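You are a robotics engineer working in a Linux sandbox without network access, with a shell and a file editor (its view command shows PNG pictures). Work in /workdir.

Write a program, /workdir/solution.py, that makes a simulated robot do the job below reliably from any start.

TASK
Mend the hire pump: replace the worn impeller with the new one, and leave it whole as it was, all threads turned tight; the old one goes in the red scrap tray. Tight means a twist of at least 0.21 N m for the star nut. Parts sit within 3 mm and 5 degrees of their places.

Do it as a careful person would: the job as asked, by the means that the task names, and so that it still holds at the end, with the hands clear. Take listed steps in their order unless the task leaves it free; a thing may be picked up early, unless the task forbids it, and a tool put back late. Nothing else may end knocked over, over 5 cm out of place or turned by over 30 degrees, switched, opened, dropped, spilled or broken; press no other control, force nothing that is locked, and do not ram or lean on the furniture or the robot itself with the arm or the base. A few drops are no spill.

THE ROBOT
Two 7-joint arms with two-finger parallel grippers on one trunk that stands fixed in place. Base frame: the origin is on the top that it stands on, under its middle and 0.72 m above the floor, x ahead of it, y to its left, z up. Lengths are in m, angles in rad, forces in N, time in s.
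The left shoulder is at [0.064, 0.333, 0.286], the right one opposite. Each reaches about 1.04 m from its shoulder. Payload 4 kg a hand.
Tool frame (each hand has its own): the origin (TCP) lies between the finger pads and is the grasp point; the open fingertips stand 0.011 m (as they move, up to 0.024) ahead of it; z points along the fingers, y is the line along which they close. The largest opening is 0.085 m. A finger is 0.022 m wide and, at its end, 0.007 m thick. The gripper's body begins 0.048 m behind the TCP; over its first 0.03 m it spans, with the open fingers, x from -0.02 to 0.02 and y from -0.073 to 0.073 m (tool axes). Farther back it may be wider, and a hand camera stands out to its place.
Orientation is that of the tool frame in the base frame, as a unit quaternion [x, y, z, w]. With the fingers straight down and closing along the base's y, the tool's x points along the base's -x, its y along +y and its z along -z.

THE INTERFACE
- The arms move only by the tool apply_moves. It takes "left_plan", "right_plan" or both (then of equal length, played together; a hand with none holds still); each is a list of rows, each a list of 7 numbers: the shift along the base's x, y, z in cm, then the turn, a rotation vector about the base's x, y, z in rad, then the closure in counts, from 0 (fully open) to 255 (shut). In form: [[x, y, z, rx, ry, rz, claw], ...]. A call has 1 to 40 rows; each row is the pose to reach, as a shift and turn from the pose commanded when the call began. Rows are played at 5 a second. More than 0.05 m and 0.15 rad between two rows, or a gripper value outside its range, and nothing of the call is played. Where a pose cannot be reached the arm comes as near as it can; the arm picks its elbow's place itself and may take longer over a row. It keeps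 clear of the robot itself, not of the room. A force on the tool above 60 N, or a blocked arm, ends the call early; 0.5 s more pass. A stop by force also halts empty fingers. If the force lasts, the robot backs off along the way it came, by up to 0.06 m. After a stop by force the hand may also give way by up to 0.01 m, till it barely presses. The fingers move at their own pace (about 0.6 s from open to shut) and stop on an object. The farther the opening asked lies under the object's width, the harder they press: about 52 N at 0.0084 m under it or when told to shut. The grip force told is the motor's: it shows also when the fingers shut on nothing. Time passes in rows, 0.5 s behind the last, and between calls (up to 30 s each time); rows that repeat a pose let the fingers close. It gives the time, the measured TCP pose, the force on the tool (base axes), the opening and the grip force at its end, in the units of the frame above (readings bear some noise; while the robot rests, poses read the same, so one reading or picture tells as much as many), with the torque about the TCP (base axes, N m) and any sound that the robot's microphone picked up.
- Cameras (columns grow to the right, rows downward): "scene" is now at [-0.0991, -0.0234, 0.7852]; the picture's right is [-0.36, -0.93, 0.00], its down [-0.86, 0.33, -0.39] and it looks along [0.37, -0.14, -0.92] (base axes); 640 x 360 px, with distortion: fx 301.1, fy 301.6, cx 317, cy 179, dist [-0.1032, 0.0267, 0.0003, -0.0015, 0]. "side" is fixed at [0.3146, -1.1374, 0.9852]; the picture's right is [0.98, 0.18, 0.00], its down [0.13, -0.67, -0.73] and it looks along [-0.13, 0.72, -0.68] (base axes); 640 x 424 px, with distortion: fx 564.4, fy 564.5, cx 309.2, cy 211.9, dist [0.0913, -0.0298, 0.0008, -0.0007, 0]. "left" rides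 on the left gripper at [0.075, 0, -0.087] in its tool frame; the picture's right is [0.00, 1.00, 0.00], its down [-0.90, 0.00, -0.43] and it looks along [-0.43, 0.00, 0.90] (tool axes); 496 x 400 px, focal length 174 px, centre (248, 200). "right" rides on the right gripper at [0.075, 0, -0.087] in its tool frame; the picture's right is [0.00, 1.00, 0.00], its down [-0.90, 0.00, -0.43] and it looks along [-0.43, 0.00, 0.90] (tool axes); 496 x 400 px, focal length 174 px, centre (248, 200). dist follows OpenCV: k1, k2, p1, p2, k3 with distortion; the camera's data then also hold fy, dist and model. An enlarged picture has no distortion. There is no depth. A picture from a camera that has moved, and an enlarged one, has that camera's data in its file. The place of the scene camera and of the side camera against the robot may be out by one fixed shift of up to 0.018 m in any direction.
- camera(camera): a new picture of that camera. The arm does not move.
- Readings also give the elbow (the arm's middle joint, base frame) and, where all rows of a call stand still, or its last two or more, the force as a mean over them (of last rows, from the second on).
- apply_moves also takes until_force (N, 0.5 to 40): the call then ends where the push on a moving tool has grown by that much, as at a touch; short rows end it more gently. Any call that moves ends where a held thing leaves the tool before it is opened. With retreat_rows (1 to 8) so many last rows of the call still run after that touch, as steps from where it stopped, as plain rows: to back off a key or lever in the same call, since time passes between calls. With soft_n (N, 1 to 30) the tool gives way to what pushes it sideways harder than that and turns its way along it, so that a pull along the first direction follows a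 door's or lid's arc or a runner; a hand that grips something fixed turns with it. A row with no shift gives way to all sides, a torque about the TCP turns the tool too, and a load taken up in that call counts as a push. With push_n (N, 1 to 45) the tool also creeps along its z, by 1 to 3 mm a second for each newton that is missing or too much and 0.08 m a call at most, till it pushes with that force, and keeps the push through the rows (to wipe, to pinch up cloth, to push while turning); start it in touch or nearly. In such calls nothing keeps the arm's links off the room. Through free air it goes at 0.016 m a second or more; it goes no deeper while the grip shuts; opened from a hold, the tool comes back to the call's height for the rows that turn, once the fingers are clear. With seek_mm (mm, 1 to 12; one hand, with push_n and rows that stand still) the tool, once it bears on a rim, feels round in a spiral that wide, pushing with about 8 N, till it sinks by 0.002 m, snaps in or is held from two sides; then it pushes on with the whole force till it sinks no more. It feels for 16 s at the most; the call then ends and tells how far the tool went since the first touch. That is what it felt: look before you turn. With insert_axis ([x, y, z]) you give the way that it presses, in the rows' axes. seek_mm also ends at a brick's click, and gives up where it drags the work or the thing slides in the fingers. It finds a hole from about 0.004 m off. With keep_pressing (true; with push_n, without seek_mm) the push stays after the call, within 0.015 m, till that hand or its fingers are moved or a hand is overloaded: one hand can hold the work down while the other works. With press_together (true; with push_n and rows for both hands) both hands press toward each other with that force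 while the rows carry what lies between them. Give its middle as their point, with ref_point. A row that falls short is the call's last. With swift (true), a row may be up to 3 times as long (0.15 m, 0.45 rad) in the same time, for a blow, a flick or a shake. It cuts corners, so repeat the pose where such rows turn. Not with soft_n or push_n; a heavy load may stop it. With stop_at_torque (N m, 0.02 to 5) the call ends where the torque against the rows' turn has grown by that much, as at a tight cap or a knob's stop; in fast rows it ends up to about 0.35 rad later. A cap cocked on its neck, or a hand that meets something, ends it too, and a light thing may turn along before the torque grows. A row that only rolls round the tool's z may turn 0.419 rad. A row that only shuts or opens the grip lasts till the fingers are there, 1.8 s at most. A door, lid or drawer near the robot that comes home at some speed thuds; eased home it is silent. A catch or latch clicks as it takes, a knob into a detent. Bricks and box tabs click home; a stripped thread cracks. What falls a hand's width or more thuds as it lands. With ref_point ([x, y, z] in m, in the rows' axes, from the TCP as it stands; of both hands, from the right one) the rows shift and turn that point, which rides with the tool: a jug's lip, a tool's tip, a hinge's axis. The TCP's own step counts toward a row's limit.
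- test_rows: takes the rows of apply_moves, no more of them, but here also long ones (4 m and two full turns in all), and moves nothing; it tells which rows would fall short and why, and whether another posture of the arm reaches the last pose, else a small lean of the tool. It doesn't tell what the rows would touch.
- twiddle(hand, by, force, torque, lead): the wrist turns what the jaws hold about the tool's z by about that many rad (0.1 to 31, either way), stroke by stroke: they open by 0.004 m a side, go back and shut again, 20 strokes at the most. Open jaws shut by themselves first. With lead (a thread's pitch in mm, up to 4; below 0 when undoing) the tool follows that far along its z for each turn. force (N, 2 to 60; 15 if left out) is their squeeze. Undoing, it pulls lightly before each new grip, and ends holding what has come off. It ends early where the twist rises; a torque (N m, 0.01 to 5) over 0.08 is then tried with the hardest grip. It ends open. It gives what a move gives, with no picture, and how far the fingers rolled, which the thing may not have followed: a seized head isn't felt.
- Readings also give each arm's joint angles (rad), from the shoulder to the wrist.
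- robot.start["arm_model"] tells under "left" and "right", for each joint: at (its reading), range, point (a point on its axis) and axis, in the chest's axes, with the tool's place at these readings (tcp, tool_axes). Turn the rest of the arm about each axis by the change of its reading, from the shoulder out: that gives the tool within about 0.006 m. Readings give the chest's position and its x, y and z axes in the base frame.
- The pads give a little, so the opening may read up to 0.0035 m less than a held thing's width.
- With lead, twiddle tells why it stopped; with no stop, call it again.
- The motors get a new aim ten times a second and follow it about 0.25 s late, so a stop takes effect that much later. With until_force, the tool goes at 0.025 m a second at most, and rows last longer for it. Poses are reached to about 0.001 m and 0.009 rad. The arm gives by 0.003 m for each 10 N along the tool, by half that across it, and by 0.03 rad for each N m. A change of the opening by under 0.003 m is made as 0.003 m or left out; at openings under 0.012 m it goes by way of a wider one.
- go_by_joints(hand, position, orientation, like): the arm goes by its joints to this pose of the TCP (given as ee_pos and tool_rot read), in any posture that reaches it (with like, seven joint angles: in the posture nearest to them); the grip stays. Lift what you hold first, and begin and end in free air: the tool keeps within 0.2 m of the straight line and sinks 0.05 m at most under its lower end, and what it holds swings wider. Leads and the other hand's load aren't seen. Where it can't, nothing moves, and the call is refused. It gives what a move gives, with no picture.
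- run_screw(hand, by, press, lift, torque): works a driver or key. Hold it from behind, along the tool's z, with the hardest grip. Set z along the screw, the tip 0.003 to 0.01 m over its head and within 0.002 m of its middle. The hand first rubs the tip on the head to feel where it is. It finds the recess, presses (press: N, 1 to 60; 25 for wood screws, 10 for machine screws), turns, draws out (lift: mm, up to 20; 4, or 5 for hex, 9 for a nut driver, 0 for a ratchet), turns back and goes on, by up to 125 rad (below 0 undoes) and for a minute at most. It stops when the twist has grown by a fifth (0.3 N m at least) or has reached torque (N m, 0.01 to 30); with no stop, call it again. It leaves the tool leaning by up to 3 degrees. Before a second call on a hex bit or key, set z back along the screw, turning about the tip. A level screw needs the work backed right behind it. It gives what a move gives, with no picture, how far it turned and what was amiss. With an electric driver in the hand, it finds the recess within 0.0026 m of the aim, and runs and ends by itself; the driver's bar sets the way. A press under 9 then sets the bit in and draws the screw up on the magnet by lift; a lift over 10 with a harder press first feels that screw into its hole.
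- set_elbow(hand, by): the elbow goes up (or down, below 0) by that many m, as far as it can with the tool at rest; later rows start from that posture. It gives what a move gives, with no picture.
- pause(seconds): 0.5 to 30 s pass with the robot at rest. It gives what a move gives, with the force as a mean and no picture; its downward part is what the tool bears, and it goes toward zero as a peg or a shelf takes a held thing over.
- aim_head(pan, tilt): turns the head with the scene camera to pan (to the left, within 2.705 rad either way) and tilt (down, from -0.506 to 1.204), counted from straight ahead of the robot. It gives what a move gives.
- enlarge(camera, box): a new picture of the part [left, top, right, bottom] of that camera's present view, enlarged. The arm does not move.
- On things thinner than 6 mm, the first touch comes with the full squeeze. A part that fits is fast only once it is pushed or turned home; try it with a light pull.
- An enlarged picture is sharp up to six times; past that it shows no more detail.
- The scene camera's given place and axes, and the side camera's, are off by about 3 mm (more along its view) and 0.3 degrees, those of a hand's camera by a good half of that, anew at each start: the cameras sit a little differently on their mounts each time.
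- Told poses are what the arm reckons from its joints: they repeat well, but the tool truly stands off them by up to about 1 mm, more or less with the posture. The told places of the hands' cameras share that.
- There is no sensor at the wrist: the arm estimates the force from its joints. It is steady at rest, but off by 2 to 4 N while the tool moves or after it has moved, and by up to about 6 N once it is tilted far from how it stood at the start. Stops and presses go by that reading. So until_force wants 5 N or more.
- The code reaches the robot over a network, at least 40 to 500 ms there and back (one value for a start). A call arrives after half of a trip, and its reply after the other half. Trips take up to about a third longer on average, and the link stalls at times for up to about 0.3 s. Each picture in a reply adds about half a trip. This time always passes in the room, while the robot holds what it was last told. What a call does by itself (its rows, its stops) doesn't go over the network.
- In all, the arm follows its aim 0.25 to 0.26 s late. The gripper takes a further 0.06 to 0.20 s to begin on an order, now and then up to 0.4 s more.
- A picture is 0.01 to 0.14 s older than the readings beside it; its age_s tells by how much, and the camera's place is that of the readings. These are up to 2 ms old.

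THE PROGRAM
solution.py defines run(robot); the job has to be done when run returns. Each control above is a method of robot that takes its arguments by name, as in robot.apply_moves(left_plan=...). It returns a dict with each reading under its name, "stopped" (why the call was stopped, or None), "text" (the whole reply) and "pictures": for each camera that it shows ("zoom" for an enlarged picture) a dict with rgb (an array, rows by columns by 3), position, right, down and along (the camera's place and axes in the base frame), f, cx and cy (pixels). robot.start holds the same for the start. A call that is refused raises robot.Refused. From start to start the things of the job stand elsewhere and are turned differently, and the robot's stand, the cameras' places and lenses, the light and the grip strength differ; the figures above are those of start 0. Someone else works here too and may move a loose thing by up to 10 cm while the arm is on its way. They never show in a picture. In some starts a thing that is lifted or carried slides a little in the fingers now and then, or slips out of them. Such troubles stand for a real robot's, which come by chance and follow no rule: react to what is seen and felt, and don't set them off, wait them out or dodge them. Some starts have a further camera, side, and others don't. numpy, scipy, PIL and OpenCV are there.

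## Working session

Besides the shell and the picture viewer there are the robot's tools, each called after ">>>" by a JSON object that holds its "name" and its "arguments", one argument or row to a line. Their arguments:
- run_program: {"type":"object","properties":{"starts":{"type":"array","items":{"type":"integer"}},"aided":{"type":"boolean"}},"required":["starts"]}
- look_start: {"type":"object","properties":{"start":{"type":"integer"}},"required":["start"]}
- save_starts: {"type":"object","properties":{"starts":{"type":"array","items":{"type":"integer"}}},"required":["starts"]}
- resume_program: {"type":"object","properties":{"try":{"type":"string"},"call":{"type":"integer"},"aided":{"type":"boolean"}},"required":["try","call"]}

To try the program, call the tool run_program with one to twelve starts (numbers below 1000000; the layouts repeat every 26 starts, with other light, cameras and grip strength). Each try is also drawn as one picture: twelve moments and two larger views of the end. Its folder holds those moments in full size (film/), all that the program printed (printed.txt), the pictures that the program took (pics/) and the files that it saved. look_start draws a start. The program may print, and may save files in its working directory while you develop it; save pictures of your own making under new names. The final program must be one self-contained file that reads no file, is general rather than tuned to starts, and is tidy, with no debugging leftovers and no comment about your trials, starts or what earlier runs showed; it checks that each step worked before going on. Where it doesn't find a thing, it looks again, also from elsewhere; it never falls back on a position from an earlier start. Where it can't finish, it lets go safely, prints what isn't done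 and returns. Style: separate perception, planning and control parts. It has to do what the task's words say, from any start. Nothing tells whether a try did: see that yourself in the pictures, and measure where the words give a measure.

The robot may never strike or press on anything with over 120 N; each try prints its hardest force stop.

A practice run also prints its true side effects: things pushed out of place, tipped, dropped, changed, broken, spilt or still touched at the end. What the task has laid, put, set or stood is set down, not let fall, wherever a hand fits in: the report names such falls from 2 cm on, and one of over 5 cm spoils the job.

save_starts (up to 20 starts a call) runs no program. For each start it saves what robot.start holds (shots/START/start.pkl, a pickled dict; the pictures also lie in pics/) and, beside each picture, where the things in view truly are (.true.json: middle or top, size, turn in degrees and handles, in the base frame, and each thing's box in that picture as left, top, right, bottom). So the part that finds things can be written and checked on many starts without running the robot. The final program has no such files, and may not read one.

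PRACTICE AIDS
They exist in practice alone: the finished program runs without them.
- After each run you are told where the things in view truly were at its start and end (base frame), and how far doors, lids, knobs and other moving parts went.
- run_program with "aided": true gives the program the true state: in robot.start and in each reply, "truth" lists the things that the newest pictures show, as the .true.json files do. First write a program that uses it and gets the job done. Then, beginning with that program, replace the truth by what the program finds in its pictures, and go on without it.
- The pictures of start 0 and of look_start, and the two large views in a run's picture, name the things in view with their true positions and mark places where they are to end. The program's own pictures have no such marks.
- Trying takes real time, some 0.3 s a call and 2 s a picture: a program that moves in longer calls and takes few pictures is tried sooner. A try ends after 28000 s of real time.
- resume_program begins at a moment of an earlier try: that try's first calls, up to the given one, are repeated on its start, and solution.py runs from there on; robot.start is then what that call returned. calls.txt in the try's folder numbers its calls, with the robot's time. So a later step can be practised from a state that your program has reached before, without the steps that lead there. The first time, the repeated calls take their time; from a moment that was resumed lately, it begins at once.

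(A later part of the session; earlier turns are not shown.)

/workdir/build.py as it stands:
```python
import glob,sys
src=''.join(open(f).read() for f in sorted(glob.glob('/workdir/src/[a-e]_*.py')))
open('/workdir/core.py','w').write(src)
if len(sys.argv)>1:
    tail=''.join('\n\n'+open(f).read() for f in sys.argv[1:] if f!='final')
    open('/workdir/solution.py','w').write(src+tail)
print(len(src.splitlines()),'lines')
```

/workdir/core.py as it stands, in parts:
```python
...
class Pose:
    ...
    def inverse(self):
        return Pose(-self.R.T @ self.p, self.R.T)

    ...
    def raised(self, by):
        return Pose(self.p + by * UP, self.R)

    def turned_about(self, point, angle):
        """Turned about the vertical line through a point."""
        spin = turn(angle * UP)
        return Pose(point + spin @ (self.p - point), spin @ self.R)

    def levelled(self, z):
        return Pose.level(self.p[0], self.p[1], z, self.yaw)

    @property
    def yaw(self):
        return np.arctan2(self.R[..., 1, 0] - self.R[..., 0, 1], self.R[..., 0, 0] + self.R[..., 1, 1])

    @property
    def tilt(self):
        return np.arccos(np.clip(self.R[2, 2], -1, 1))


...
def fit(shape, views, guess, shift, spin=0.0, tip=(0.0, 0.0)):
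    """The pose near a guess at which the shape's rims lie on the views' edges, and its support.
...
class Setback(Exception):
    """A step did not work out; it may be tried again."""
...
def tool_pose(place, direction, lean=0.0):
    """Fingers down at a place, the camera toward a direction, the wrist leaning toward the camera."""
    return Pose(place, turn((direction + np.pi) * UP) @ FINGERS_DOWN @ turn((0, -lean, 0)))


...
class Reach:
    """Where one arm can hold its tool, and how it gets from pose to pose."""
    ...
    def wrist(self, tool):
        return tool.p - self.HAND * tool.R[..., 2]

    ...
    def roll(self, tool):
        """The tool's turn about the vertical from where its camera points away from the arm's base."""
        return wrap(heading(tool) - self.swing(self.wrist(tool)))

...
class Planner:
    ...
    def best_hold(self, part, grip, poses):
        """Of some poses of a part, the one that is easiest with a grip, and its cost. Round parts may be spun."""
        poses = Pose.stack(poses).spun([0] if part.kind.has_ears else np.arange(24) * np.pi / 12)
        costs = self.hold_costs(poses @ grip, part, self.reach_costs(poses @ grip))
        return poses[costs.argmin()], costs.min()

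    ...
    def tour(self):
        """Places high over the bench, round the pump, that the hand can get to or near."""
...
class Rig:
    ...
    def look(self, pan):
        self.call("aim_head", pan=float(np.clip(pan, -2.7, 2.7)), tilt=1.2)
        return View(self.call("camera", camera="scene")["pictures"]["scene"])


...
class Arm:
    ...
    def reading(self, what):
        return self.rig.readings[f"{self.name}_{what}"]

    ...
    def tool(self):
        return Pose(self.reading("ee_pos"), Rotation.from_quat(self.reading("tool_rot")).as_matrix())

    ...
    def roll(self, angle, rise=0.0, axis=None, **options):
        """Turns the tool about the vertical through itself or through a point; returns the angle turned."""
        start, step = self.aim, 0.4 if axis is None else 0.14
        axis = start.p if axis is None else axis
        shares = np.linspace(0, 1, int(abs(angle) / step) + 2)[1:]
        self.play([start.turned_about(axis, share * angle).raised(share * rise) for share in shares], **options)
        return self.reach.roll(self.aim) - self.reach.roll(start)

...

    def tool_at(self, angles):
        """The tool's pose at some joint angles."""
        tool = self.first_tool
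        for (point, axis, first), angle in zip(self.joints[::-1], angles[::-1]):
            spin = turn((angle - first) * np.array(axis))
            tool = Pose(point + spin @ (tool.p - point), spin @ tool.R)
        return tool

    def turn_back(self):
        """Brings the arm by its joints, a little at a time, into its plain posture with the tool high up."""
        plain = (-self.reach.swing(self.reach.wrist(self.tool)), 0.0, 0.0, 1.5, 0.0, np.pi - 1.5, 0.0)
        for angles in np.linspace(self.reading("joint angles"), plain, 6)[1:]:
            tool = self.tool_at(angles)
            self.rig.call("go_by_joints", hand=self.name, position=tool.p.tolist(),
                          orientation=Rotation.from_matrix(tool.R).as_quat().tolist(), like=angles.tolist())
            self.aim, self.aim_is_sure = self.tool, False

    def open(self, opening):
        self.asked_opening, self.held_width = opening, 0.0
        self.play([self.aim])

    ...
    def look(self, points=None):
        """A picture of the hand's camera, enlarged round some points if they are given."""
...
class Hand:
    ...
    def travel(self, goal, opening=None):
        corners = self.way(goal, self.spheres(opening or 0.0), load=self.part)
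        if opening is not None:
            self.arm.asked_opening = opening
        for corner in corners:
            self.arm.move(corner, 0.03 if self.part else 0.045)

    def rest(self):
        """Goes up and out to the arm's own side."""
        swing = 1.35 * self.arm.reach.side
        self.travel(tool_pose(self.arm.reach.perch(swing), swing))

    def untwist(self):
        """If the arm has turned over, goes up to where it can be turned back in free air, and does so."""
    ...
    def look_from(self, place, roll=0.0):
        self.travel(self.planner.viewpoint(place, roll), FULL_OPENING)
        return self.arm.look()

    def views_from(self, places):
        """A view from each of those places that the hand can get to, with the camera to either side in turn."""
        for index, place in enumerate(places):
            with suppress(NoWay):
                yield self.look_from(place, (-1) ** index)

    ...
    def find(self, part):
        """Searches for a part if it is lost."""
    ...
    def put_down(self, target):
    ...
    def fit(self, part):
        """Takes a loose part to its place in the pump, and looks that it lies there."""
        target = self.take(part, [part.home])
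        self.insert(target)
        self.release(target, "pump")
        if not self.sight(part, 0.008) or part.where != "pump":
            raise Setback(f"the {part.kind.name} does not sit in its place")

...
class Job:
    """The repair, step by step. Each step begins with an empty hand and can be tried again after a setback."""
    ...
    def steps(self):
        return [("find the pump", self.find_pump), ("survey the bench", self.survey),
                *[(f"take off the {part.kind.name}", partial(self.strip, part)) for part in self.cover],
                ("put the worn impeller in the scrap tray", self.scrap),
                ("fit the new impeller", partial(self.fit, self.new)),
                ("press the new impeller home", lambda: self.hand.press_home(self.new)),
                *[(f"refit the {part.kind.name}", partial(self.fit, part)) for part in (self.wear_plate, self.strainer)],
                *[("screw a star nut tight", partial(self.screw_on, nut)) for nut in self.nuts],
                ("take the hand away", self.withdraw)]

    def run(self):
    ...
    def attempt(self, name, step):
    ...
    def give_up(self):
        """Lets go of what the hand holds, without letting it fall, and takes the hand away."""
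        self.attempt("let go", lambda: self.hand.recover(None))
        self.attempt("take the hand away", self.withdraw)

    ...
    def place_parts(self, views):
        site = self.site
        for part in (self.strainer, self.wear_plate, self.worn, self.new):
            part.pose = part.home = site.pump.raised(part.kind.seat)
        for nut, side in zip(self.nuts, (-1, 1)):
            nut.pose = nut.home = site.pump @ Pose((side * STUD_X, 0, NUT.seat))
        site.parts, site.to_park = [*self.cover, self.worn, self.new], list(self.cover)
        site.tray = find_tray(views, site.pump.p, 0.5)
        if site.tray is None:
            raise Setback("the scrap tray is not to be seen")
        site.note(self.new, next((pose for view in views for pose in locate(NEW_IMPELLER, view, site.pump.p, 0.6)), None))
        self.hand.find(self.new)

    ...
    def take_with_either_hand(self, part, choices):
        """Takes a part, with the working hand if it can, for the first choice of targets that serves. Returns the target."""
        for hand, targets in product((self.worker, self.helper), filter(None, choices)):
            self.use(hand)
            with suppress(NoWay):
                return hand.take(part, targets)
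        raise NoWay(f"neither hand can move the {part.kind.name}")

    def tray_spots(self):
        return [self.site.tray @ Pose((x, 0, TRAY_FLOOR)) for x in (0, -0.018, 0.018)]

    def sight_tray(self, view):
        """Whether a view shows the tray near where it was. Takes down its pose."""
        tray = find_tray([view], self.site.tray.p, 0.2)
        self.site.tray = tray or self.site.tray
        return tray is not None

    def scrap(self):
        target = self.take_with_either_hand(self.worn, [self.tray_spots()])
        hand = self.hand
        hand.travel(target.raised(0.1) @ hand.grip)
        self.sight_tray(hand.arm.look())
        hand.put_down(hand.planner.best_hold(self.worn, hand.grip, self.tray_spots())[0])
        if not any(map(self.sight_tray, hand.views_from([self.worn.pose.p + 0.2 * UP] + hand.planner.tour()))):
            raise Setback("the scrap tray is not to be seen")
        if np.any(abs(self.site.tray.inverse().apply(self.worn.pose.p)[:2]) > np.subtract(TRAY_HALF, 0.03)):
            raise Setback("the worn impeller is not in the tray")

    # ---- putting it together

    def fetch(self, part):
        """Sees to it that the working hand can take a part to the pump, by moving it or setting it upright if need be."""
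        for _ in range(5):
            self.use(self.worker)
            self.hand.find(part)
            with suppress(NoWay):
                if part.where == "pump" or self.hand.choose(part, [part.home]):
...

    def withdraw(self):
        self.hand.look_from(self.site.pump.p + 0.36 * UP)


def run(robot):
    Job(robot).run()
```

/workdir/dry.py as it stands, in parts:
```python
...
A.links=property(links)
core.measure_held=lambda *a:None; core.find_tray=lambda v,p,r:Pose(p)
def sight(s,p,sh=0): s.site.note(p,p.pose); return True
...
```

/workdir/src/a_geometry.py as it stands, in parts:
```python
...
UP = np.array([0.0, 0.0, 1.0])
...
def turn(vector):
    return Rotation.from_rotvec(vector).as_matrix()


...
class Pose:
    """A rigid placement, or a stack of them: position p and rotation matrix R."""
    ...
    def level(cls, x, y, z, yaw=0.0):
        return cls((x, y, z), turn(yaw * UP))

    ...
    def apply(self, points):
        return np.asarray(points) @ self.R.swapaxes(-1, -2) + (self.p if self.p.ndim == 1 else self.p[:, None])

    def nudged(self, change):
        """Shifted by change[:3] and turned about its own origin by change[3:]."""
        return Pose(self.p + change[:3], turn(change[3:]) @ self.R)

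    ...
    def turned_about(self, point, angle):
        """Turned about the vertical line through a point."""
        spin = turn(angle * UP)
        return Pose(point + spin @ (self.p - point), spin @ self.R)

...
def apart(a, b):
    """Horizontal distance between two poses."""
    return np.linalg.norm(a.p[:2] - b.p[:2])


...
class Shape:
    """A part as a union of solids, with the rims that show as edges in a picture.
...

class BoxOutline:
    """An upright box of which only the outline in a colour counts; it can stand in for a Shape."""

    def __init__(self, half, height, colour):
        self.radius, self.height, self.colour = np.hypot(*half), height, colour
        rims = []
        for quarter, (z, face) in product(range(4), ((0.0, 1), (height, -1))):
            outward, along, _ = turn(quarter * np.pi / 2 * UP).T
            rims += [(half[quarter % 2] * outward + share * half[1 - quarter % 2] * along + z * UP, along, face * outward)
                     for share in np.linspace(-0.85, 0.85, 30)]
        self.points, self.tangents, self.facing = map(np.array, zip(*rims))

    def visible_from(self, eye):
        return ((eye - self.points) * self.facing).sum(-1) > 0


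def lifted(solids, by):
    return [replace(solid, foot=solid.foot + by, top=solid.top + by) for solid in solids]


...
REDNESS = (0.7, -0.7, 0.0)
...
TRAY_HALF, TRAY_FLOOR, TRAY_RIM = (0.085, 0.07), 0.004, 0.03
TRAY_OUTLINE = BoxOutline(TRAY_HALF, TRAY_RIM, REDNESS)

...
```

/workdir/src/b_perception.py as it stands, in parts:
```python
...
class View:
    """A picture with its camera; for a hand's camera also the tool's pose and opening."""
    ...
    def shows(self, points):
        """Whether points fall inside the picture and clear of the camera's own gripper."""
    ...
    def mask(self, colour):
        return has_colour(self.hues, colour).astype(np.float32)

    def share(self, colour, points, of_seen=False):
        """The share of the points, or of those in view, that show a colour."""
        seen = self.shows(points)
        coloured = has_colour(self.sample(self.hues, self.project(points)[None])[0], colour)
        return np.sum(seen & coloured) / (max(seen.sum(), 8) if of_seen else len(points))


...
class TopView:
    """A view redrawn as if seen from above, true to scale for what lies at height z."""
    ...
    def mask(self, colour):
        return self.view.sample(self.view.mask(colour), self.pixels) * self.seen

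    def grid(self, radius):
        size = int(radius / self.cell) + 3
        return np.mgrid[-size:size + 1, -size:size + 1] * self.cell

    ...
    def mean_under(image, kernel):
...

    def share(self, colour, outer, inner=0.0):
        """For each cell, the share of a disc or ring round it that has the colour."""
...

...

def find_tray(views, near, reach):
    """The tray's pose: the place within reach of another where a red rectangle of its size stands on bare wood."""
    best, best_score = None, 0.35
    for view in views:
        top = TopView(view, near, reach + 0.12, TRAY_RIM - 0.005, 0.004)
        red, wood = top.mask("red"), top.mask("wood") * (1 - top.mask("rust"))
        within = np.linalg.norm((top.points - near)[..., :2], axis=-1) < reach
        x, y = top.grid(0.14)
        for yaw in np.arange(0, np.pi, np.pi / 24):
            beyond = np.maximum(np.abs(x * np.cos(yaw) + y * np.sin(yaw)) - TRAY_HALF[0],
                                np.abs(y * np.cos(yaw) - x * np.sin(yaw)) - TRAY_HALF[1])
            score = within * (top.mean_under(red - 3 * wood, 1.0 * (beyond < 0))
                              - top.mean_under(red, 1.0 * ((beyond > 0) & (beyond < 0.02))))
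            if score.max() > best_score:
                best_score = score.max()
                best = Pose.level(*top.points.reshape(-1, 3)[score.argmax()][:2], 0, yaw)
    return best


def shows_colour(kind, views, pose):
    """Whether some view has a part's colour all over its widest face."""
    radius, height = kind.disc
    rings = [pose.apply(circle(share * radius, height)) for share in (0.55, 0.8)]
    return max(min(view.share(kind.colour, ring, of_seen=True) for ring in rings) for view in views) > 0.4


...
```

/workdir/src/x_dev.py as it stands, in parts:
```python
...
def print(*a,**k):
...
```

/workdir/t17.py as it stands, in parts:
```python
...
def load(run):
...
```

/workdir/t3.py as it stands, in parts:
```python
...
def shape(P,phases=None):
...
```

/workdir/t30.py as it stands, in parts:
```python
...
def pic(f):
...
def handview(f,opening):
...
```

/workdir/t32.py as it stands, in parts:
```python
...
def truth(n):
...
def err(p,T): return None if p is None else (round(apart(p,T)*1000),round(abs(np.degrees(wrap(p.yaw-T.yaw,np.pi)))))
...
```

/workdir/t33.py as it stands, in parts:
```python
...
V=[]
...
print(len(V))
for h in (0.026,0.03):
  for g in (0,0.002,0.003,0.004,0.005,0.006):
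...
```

View /tmp/m.png

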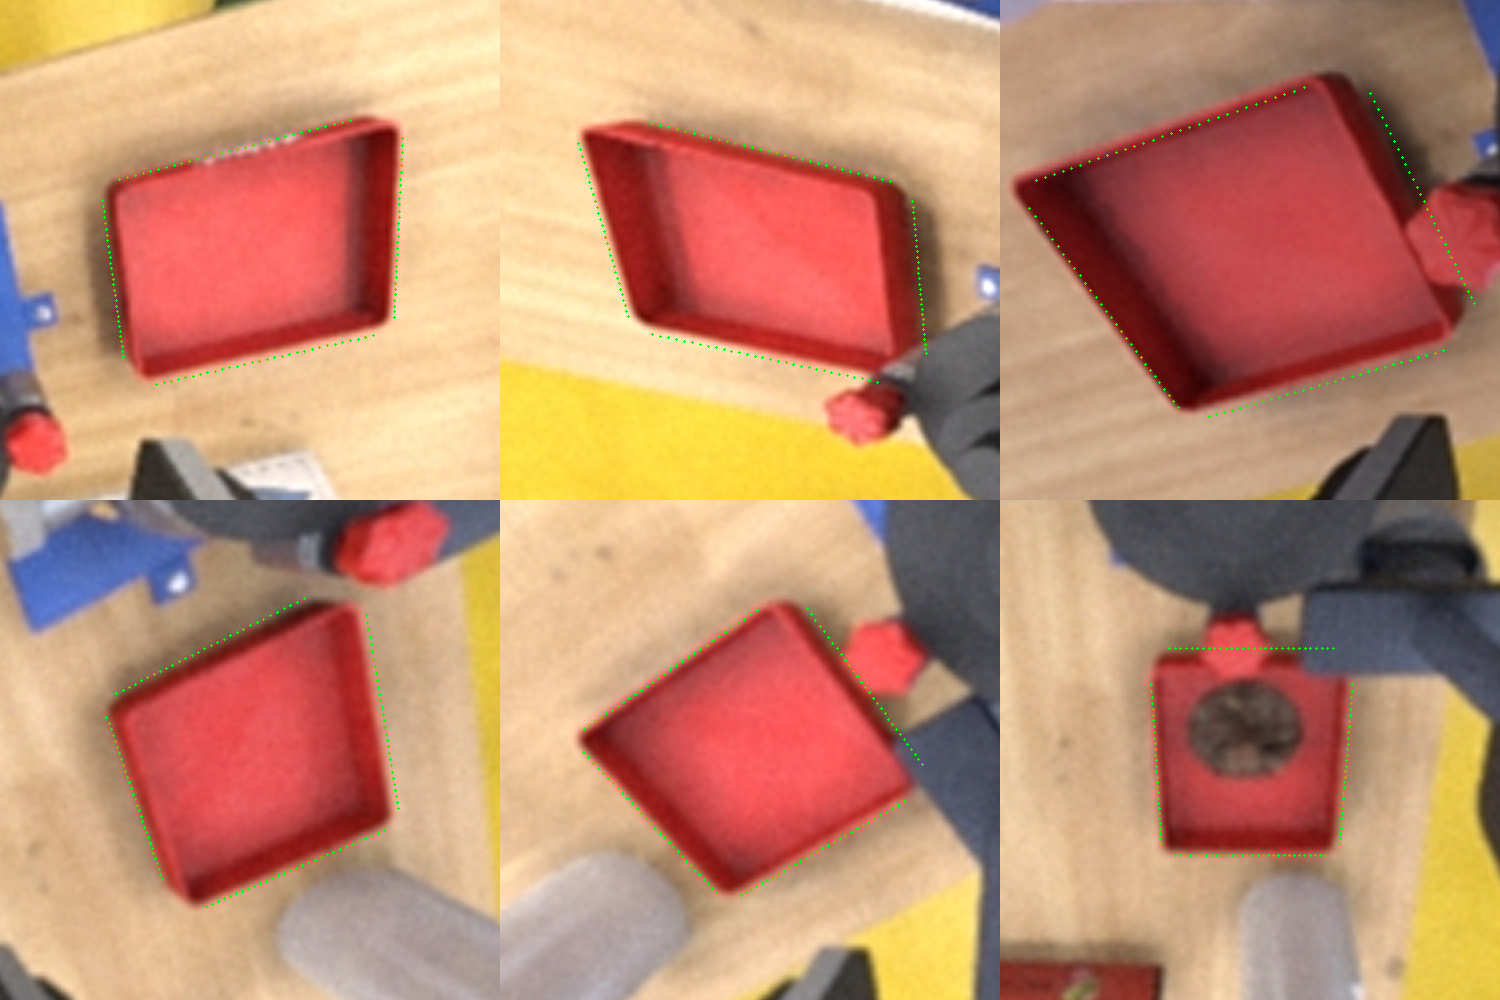

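```bash
cd /workdir && python3 - <<'E'
p='src/a_geometry.py'; s=open(p).read()
a=s.index('class BoxOutline:'); b=s.index('def lifted(')
s=s[:a]+'''class BoxOutline:
    """A box that narrows toward its foot. Only its outline in a colour counts; it can stand in for a Shape."""

    def __init__(self, half, height, taper, colour):
        self.radius, self.height, self.colour = np.hypot(*half), height, colour
        rims = []
        for quarter, (z, inset, face) in product(range(4), ((0.0, taper, 1), (height, 0.0, -1))):
            outward, along, _ = turn(quarter * np.pi / 2 * UP).T
            middle, facing = (half[quarter % 2] - inset) * outward + z * UP, face * (height * outward - taper * UP)
            rims += [(middle + share * half[1 - quarter % 2] * along, along, facing) for share in np.linspace(-0.8, 0.8, 30)]
        self.points, self.tangents, self.facing = map(np.array, zip(*rims))

    def visible_from(self, eye):
        return ((eye - self.points) * self.facing).sum(-1) > 0


'''+s[b:]
s=s.replace('BoxOutline(TRAY_HALF, TRAY_RIM, REDNESS)','BoxOutline(TRAY_HALF, TRAY_RIM, 0.005, REDNESS)')
open(p,'w').write(s)
E
python3 build.py; python3 - <<'E'
s=open('/workdir/t33.py').read()
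a=s.index('for h in'); b=s.index('ims=[]')
open('/workdir/t33.py','w').write(s[:a]+'''for h in (0.028,0.03):
  for g in (0,-0.001,-0.002,-0.003):
   o=[]
   for t in (0.002,0.004,0.006,0.008):
    S=BoxOutline((0.085+g,0.07+g),h,t,REDNESS); r=[fit(S,[v],T,(0.01,0.01,0),0.05) for v,T in V]
    o+=[t,'%.2f'%np.mean([x[1] for x in r]),'%.1f |'%np.mean([apart(x[0],T)*1000 for x,(v,T) in zip(r,V)])]
   print(h,g,*o)
''')
E
python3 t33.py
```

```text
1956 lines
19
0.028 0 0.002 0.64 3.5 | 0.004 0.70 3.5 | 0.006 0.74 4.1 | 0.008 0.73 4.6 |
0.028 -0.001 0.002 0.74 2.9 | 0.004 0.76 3.3 | 0.006 0.74 4.0 | 0.008 0.70 4.3 |
0.028 -0.002 0.002 0.73 2.9 | 0.004 0.71 3.6 | 0.006 0.66 4.2 | 0.008 0.62 4.7 |
0.028 -0.003 0.002 0.65 3.2 | 0.004 0.61 4.0 | 0.006 0.56 4.7 | 0.008 0.54 4.6 |
0.03 0 0.002 0.56 4.6 | 0.004 0.63 4.9 | 0.006 0.69 5.0 | 0.008 0.71 5.6 |
0.03 -0.001 0.002 0.68 3.9 | 0.004 0.74 4.2 | 0.006 0.76 4.7 | 0.008 0.74 5.4 |
0.03 -0.002 0.002 0.73 3.5 | 0.004 0.74 4.1 | 0.006 0.71 4.7 | 0.008 0.68 5.2 |
0.03 -0.003 0.002 0.69 3.5 | 0.004 0.66 4.1 | 0.006 0.62 4.7 | 0.008 0.58 4.8 |
```

```bash
cd /workdir && python3 - <<'E'
p='src/a_geometry.py'; s=open(p).read()
s=s.replace('BoxOutline(TRAY_HALF, TRAY_RIM, 0.005, REDNESS)','BoxOutline((0.084, 0.069), 0.028, 0.003, REDNESS)')
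open(p,'w').write(s)
p='src/b_perception.py'; s=open(p).read()
a=s.index('def find_tray('); b=s.index('def shows_colour(')
s=s[:a]+'''def red_rectangle(view, near, reach):
    """The pose within reach of a place at which a rectangle of the tray's size best covers a red patch."""
    top = TopView(view, near, reach + 0.12, TRAY_RIM - 0.005, 0.004)
    red, wood = top.mask("red"), top.mask("wood") * (1 - top.mask("rust"))
    within = np.linalg.norm((top.points - near)[..., :2], axis=-1) < reach
    x, y = top.grid(0.14)
    yaws, scores = np.arange(0, np.pi, np.pi / 24), []
    for yaw in yaws:
        beyond = np.maximum(np.abs(x * np.cos(yaw) + y * np.sin(yaw)) - TRAY_HALF[0],
                            np.abs(y * np.cos(yaw) - x * np.sin(yaw)) - TRAY_HALF[1])
        scores.append(top.mean_under(red - 3 * wood, 1.0 * (beyond < 0)) - top.mean_under(red, 1.0 * (abs(beyond - 0.01) < 0.01)))
    best, *cell = np.unravel_index(np.argmax(np.where(within, scores, -3)), np.shape(scores))
    return Pose.level(*top.points[tuple(cell)][:2], 0, yaws[best])


def find_tray(views, last, reach):
    """The tray's pose, at or within reach of another, from the view that shows most of its outline; or None."""
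    best, best_score = None, 0.5
    for view in views:
        rough = red_rectangle(view, last.p, reach)
        for guess in (last, rough, rough.turned_about(rough.p, np.pi / 2)):
            pose, support = fit(TRAY_OUTLINE, [view], guess, (0.025, 0.025, 0), 0.1)
            rim = pose.apply(TRAY_OUTLINE.points)
            score = support * view.shows(rim).mean() * (view.share("red", pose.p + 0.85 * (rim - pose.p)) > 0.5)
            if score > best_score:
                best, best_score = pose, score
    return best


'''+s[b:]
open(p,'w').write(s)
E
python3 build.py; cat > t34.py <<'E'
from t32 import *
def one(run):
    n=int(run.split('start')[1]); T=truth(n); out=[]; rng=np.random.default_rng(n)
    for f in sorted(glob.glob(run+'/pics/*_left.png'))[1:]+sorted(glob.glob(run+'/pics/*_scene.png'))[1:2]:
        if 'scene' in f: v=View(pic(f)); held=False; tag='S'
        else:
            v=handview(f,0.085); held=v.tool.p[2]<0.17; tag='H' if held else '-'
        if held: v.opening=0.025
        seen=v.shows(T.apply(TRAY_OUTLINE.points)).mean()
        if seen<0.1: continue
        for moved in (0,1):
            a=rng.uniform(0,7); r=rng.uniform(0.02,0.1)*moved+0.004
            last=T.nudged(np.array([r*np.cos(a),r*np.sin(a),0,0,0,rng.uniform(-.3,.3)*moved]))
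            rough=red_rectangle(v,last.p,0.2); c=[]
            for g in (last,rough,rough.turned_about(rough.p,np.pi/2)):
                p,s=fit(TRAY_OUTLINE,[v],g,(0.025,0.025,0),0.1); rim=p.apply(TRAY_OUTLINE.points)
                c.append((s,v.shows(rim).mean(),v.share('red',p.p+0.85*(rim-p.p)),*err(p,T)))
            out.append((run[5:],os.path.basename(f)[:3],tag,moved,seen,c))
    return out
if __name__=='__main__':
    from multiprocessing import Pool
    pickle.dump(sum(Pool(2).map(one,sys.argv[1:]),[]),open('/tmp/tray.pkl','wb'))
E
time python3 t34.py runs/031_* runs/030_* runs/024_*; cat > t35.py <<'E'
import pickle,numpy as np
D=pickle.load(open('/tmp/tray.pkl','rb'))
for th,red in ((0.4,0.5),(0.45,0.5),(0.5,0.5),(0.55,0.5),(0.45,0.35),(0.5,0.35)):
  print('th',th,red)
  for tag in 'SH-':
    o=[]
    for moved in (0,1):
      good=bad=none=0; B=[]
      for r,f,t,m,seen,c in D:
        if t!=tag or m!=moved: continue
        sc=[s*v*(rd>red) for s,v,rd,e,y in c]; k=int(np.argmax(sc))
        if sc[k]<=th: none+=seen>0.75
        elif c[k][3]<=(10 if tag!='S' else 25) and c[k][4]<=5: good+=1
        else: bad+=1; B.append((r[:3]+r[9:],f,round(sc[k],2),c[k][3:]))
      o+=[moved,'good',good,'none',none,'bad',bad,B[:3]]
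    print('  ',tag,*o)
E
python3 t35.py | sed 's/np.float64//g' | cut -c1-330
```

```text
1966 lines
th 0.4 0.5
   S 0 good 29 none 4 bad 0 [] 1 good 28 none 5 bad 0 []
   H 0 good 33 none 0 bad 0 [] 1 good 33 none 0 bad 0 []
   - 0 good 329 none 9 bad 3 [('031367', '058', (0.42), (24, 89)), ('03017', '036', (0.41), (20, 89)), ('02417', '034', (0.4), (20, 89))] 1 good 329 none 9 bad 3 [('031367', '058', (0.42), (24, 89)), ('03017', '036', (0.41), (20, 89)), ('02417', '034', (0.4), (20, 89))]
th 0.45 0.5
   S 0 good 29 none 4 bad 0 [] 1 good 28 none 5 bad 0 []
   H 0 good 30 none 3 bad 0 [] 1 good 30 none 3 bad 0 []
   - 0 good 312 none 11 bad 0 [] 1 good 312 none 11 bad 0 []
th 0.5 0.5
   S 0 good 27 none 6 bad 0 [] 1 good 27 none 6 bad 0 []
   H 0 good 21 none 12 bad 0 [] 1 good 21 none 12 bad 0 []
   - 0 good 264 none 22 bad 0 [] 1 good 262 none 22 bad 0 []
th 0.55 0.5
   S 0 good 26 none 7 bad 0 [] 1 good 26 none 7 bad 0 []
   H 0 good 8 none 25 bad 0 [] 1 good 8 none 25 bad 0 []
   - 0 good 220 none 27 bad 0 [] 1 good 220 none 27 bad 0 []
th 0.45 0.35
   S 0 good 33 none 0 bad 0 [] 1 good 31 none 2 bad 0 []
   H 0 good 35 none 3 bad 1 [('03016', '316', (0.45), (21, 90))] 1 good 35 none 3 bad 1 [('03016', '316', (0.45), (21, 90))]
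   - 0 good 315 none 11 bad 0 [] 1 good 315 none 11 bad 0 []
th 0.5 0.35
   S 0 good 27 none 6 bad 0 [] 1 good 27 none 6 bad 0 []
   H 0 good 21 none 12 bad 0 [] 1 good 21 none 12 bad 0 []
   - 0 good 264 none 22 bad 0 [] 1 good 262 none 22 bad 0 []
real	2m17.434s
user	4m9.692s
sys	0m1.393s
```

```bash
cd /workdir && python3 - <<'E'
p='src/b_perception.py'; s=open(p).read()
s=s.replace("best, best_score = None, 0.5\n    for view in views:\n        rough","best, best_score = None, 0.45\n    for view in views:\n        rough")
open(p,'w').write(s)
p='src/d_control.py'; s=open(p).read()
a=s.index('    @property\n    def turned_over'); b=s.index('    def tool_at')
s=s[:a]+'''    def plain_joints(self, roll):
        """The joint angles with the upper arm upright and the fingers down, swung as the arm is now. The arms mirror each other."""
        swing = self.reach.swing(self.reach.wrist(self.tool))
        return np.array([-self.reach.side * swing, 0.0, 0.0, 1.5, 0.0, np.pi - 1.5, -self.reach.side * roll])

    @property
    def turned_over(self):
        """Whether the shoulder or the wrist has flipped or is wound the other way, which leaves joints near their ends."""
        angles = self.reading("joint angles")
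        return angles[5] < 0 or abs(angles - self.plain_joints(self.reach.roll(self.tool)))[[0, 2, 6]].max() > 2.0

'''+s[b:]
s=s.replace('''        plain = (-self.reach.swing(self.reach.wrist(self.tool)), 0.0, 0.0, 1.5, 0.0, np.pi - 1.5, 0.0)
        for angles in np.linspace(self.reading("joint angles"), plain, 6)[1:]:''','''        for angles in np.linspace(self.reading("joint angles"), self.plain_joints(0.0), 6)[1:]:''')
s=s.replace('''        """Goes up and out to the arm's own side."""
''','''        """Goes up and out to the arm's own side."""
        self.untwist()
''')
open(p,'w').write(s)
p='src/e_job.py'; s=open(p).read()
s=s.replace('site.tray = find_tray(views, site.pump.p, 0.5)','site.tray = find_tray(views, site.pump, 0.5)')
a=s.index('    def sight_tray'); b=s.index('    # ---- putting it together')
s=s[:a]+'''    def sight_tray(self, view):
        """Whether a view shows the tray at or near where it was. Takes down its pose."""
        tray = find_tray([view], self.site.tray, 0.2)
        self.site.tray = tray or self.site.tray
        return tray is not None

    def is_scrapped(self):
        """Looks at the tray afresh, and tells whether the worn impeller lies in it."""
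        if not any(map(self.sight_tray, self.hand.views_from([self.site.tray.p + 0.25 * UP] * 2 + self.hand.planner.tour()))):
            raise Setback("the scrap tray is not to be seen")
        self.hand.find(self.worn)
        return np.all(abs(self.site.tray.inverse().apply(self.worn.pose.p)[:2]) < np.subtract(TRAY_HALF, 0.03))

    def scrap(self):
        if self.is_scrapped():
            return
        target = self.take_with_either_hand(self.worn, [self.tray_spots()])
        hand = self.hand
        hand.travel(target.raised(0.1) @ hand.grip)
        self.sight_tray(hand.arm.look())
        hand.put_down(hand.planner.best_hold(self.worn, hand.grip, self.tray_spots())[0])
        if not self.is_scrapped():
            raise Setback("the worn impeller is not in the tray")

'''+s[b:]
s=s.replace('''("take the hand away", self.withdraw)]''','''("take the hand away", lambda: self.hand.rest())]''')
s=s.replace('''self.attempt("take the hand away", self.withdraw)''','''self.attempt("take the hand away", self.hand.rest)''')
s=s.replace('''
    def withdraw(self):
        self.hand.look_from(self.site.pump.p + 0.36 * UP)
''','')
open(p,'w').write(s)
E
sed -i 's/core.find_tray=lambda v,p,r:Pose(p)/core.find_tray=lambda v,p,r:p/' dry.py
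python3 build.py; cat t23.py | head -30; cat > t36.py <<'E'
import glob,re,numpy as np,collections
import core; from core import *
# how far the last joint is from the planner's roll in the logged runs
L=Reach((0.06,0.33,0.286)); R=Reach((0.06,-0.33,0.286)); H=collections.Counter(); ex=[]
for f in sorted(glob.glob('runs/0[23]*/log.txt')):
    for l in open(f):
        m=re.match(r'#(\d+) ([lr]) .*-> \[(.*?)\] h(\S+) l(\S+) .* q \[(.*?)\]',l)
        if not m: continue
        p=np.array(m[3].split(),float)/1000; q=np.array(m[6].split(),float); r=L if m[2]=='l' else R
        if float(m[5])>3: continue
        t=tool_pose(p,np.radians(float(m[4]))); d=abs(q[6]+r.side*r.roll(t)); old=q[5]<0 or max(abs(q[0]+r.side*r.swing(p)),abs(q[2]))>2
        H[m[2],old,min(int(d*2)/2,4)]+=1
for k in sorted(H): print(k,H[k])
E
python3 t36.py | sed 's/np.True_/T/;s/np.False_/F/' | tr '\n' ';'
```

```text
1975 lines
import re,glob,sys,numpy as np
for f in sorted(glob.glob(sys.argv[1]+'/log.txt')):
    prev=None; out=[]
    for l in open(f):
        m=re.match(r'#(\d+) l .*-> \[(.*?)\] h(\S+) l(\S+) .* q \[(.*?)\]',l)
        if not m: continue
        q=np.array(m.group(5).split(),float); cur=(int(m.group(1)),m.group(2),m.group(3),m.group(4),q)
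        if prev is not None and (q[5]<0)!=(prev[4][5]<0): out.append('  %s\n  %s'%(prev,cur))
        prev=cur
    if out: print(f); print('\n'.join(out).replace('array',''))
('l', F, 0.0) 11715;('l', F, 0.5) 11186;('l', F, 1.0) 722;('l', T, 0.0) 14;('l', T, 0.5) 38;('l', T, 1.0) 20;('l', T, 1.5) 155;('l', T, 2.0) 186;('l', T, 2.5) 216;('l', T, 3.0) 1;('r', F, 0.0) 505;('r', F, 0.5) 45;('r', T, 0.5) 1;
```

```bash
cd /workdir && python3 - <<'E'
import pickle,numpy as np,core
from core import *
class R:
    Refused=KeyError
    def __init__(s,st): s.start=st
for n in (104,521,500):
    j=Job(R(pickle.load(open(f'shots/{n}/start.pkl','rb')))); a=j.helper.arm
    print(n,a.turned_over,j.worker.arm.turned_over,[ (np.round(a.tool_at(q).p,2).tolist(),round(float(a.tool_at(q).tilt),2)) for q in np.linspace(a.reading('joint angles'),a.plain_joints(0),6)])
E
timeout 500 python3 dry.py 030_start11 024_start9 021_start0 2>&1 | tail; python3 build.py src/x_dev.py
```

```text
104 True False [([0.32, -0.33, 0.41], 3.14), ([0.3, -0.33, 0.44], 3.06), ([0.3, -0.32, 0.46], 3.02), ([0.32, -0.32, 0.46], 3.02), ([0.34, -0.32, 0.44], 3.06), ([0.37, -0.33, 0.42], 3.14)]
521 True False [([0.31, -0.34, 0.41], 3.14), ([0.3, -0.34, 0.44], 3.07), ([0.3, -0.33, 0.46], 3.03), ([0.31, -0.32, 0.45], 3.03), ([0.34, -0.33, 0.44], 3.07), ([0.37, -0.34, 0.42], 3.14)]
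500 True False [([0.32, -0.33, 0.45], 3.14), ([0.3, -0.33, 0.47], 3.06), ([0.3, -0.32, 0.48], 3.01), ([0.31, -0.31, 0.47], 3.01), ([0.34, -0.31, 0.45], 3.06), ([0.37, -0.33, 0.42], 3.14)]

The above exception was the direct cause of the following exception:

Traceback (most recent call last):
  File "/workdir/dry.py", line 44, in <module>
    for r in Pool(os.cpu_count()).imap(whole,sys.argv[1:] or sites()): print(*r)
             ~~~~~~~~~~~~~~~~~~~~~~~~~^^^^^^^^^^^^^^^^^^^^^^^^^^^^^^^
FileNotFoundError: [Errno 2] No such file or directory: 'runs/024_start9/site.pkl'
1975 lines
```

```bash
cd /workdir && timeout 550 python3 dry.py 030_start11 021_start0 2>&1 | tail -5
```

```text
030_start11 17 1221 0 []
021_start0 18 1316 0 []
```

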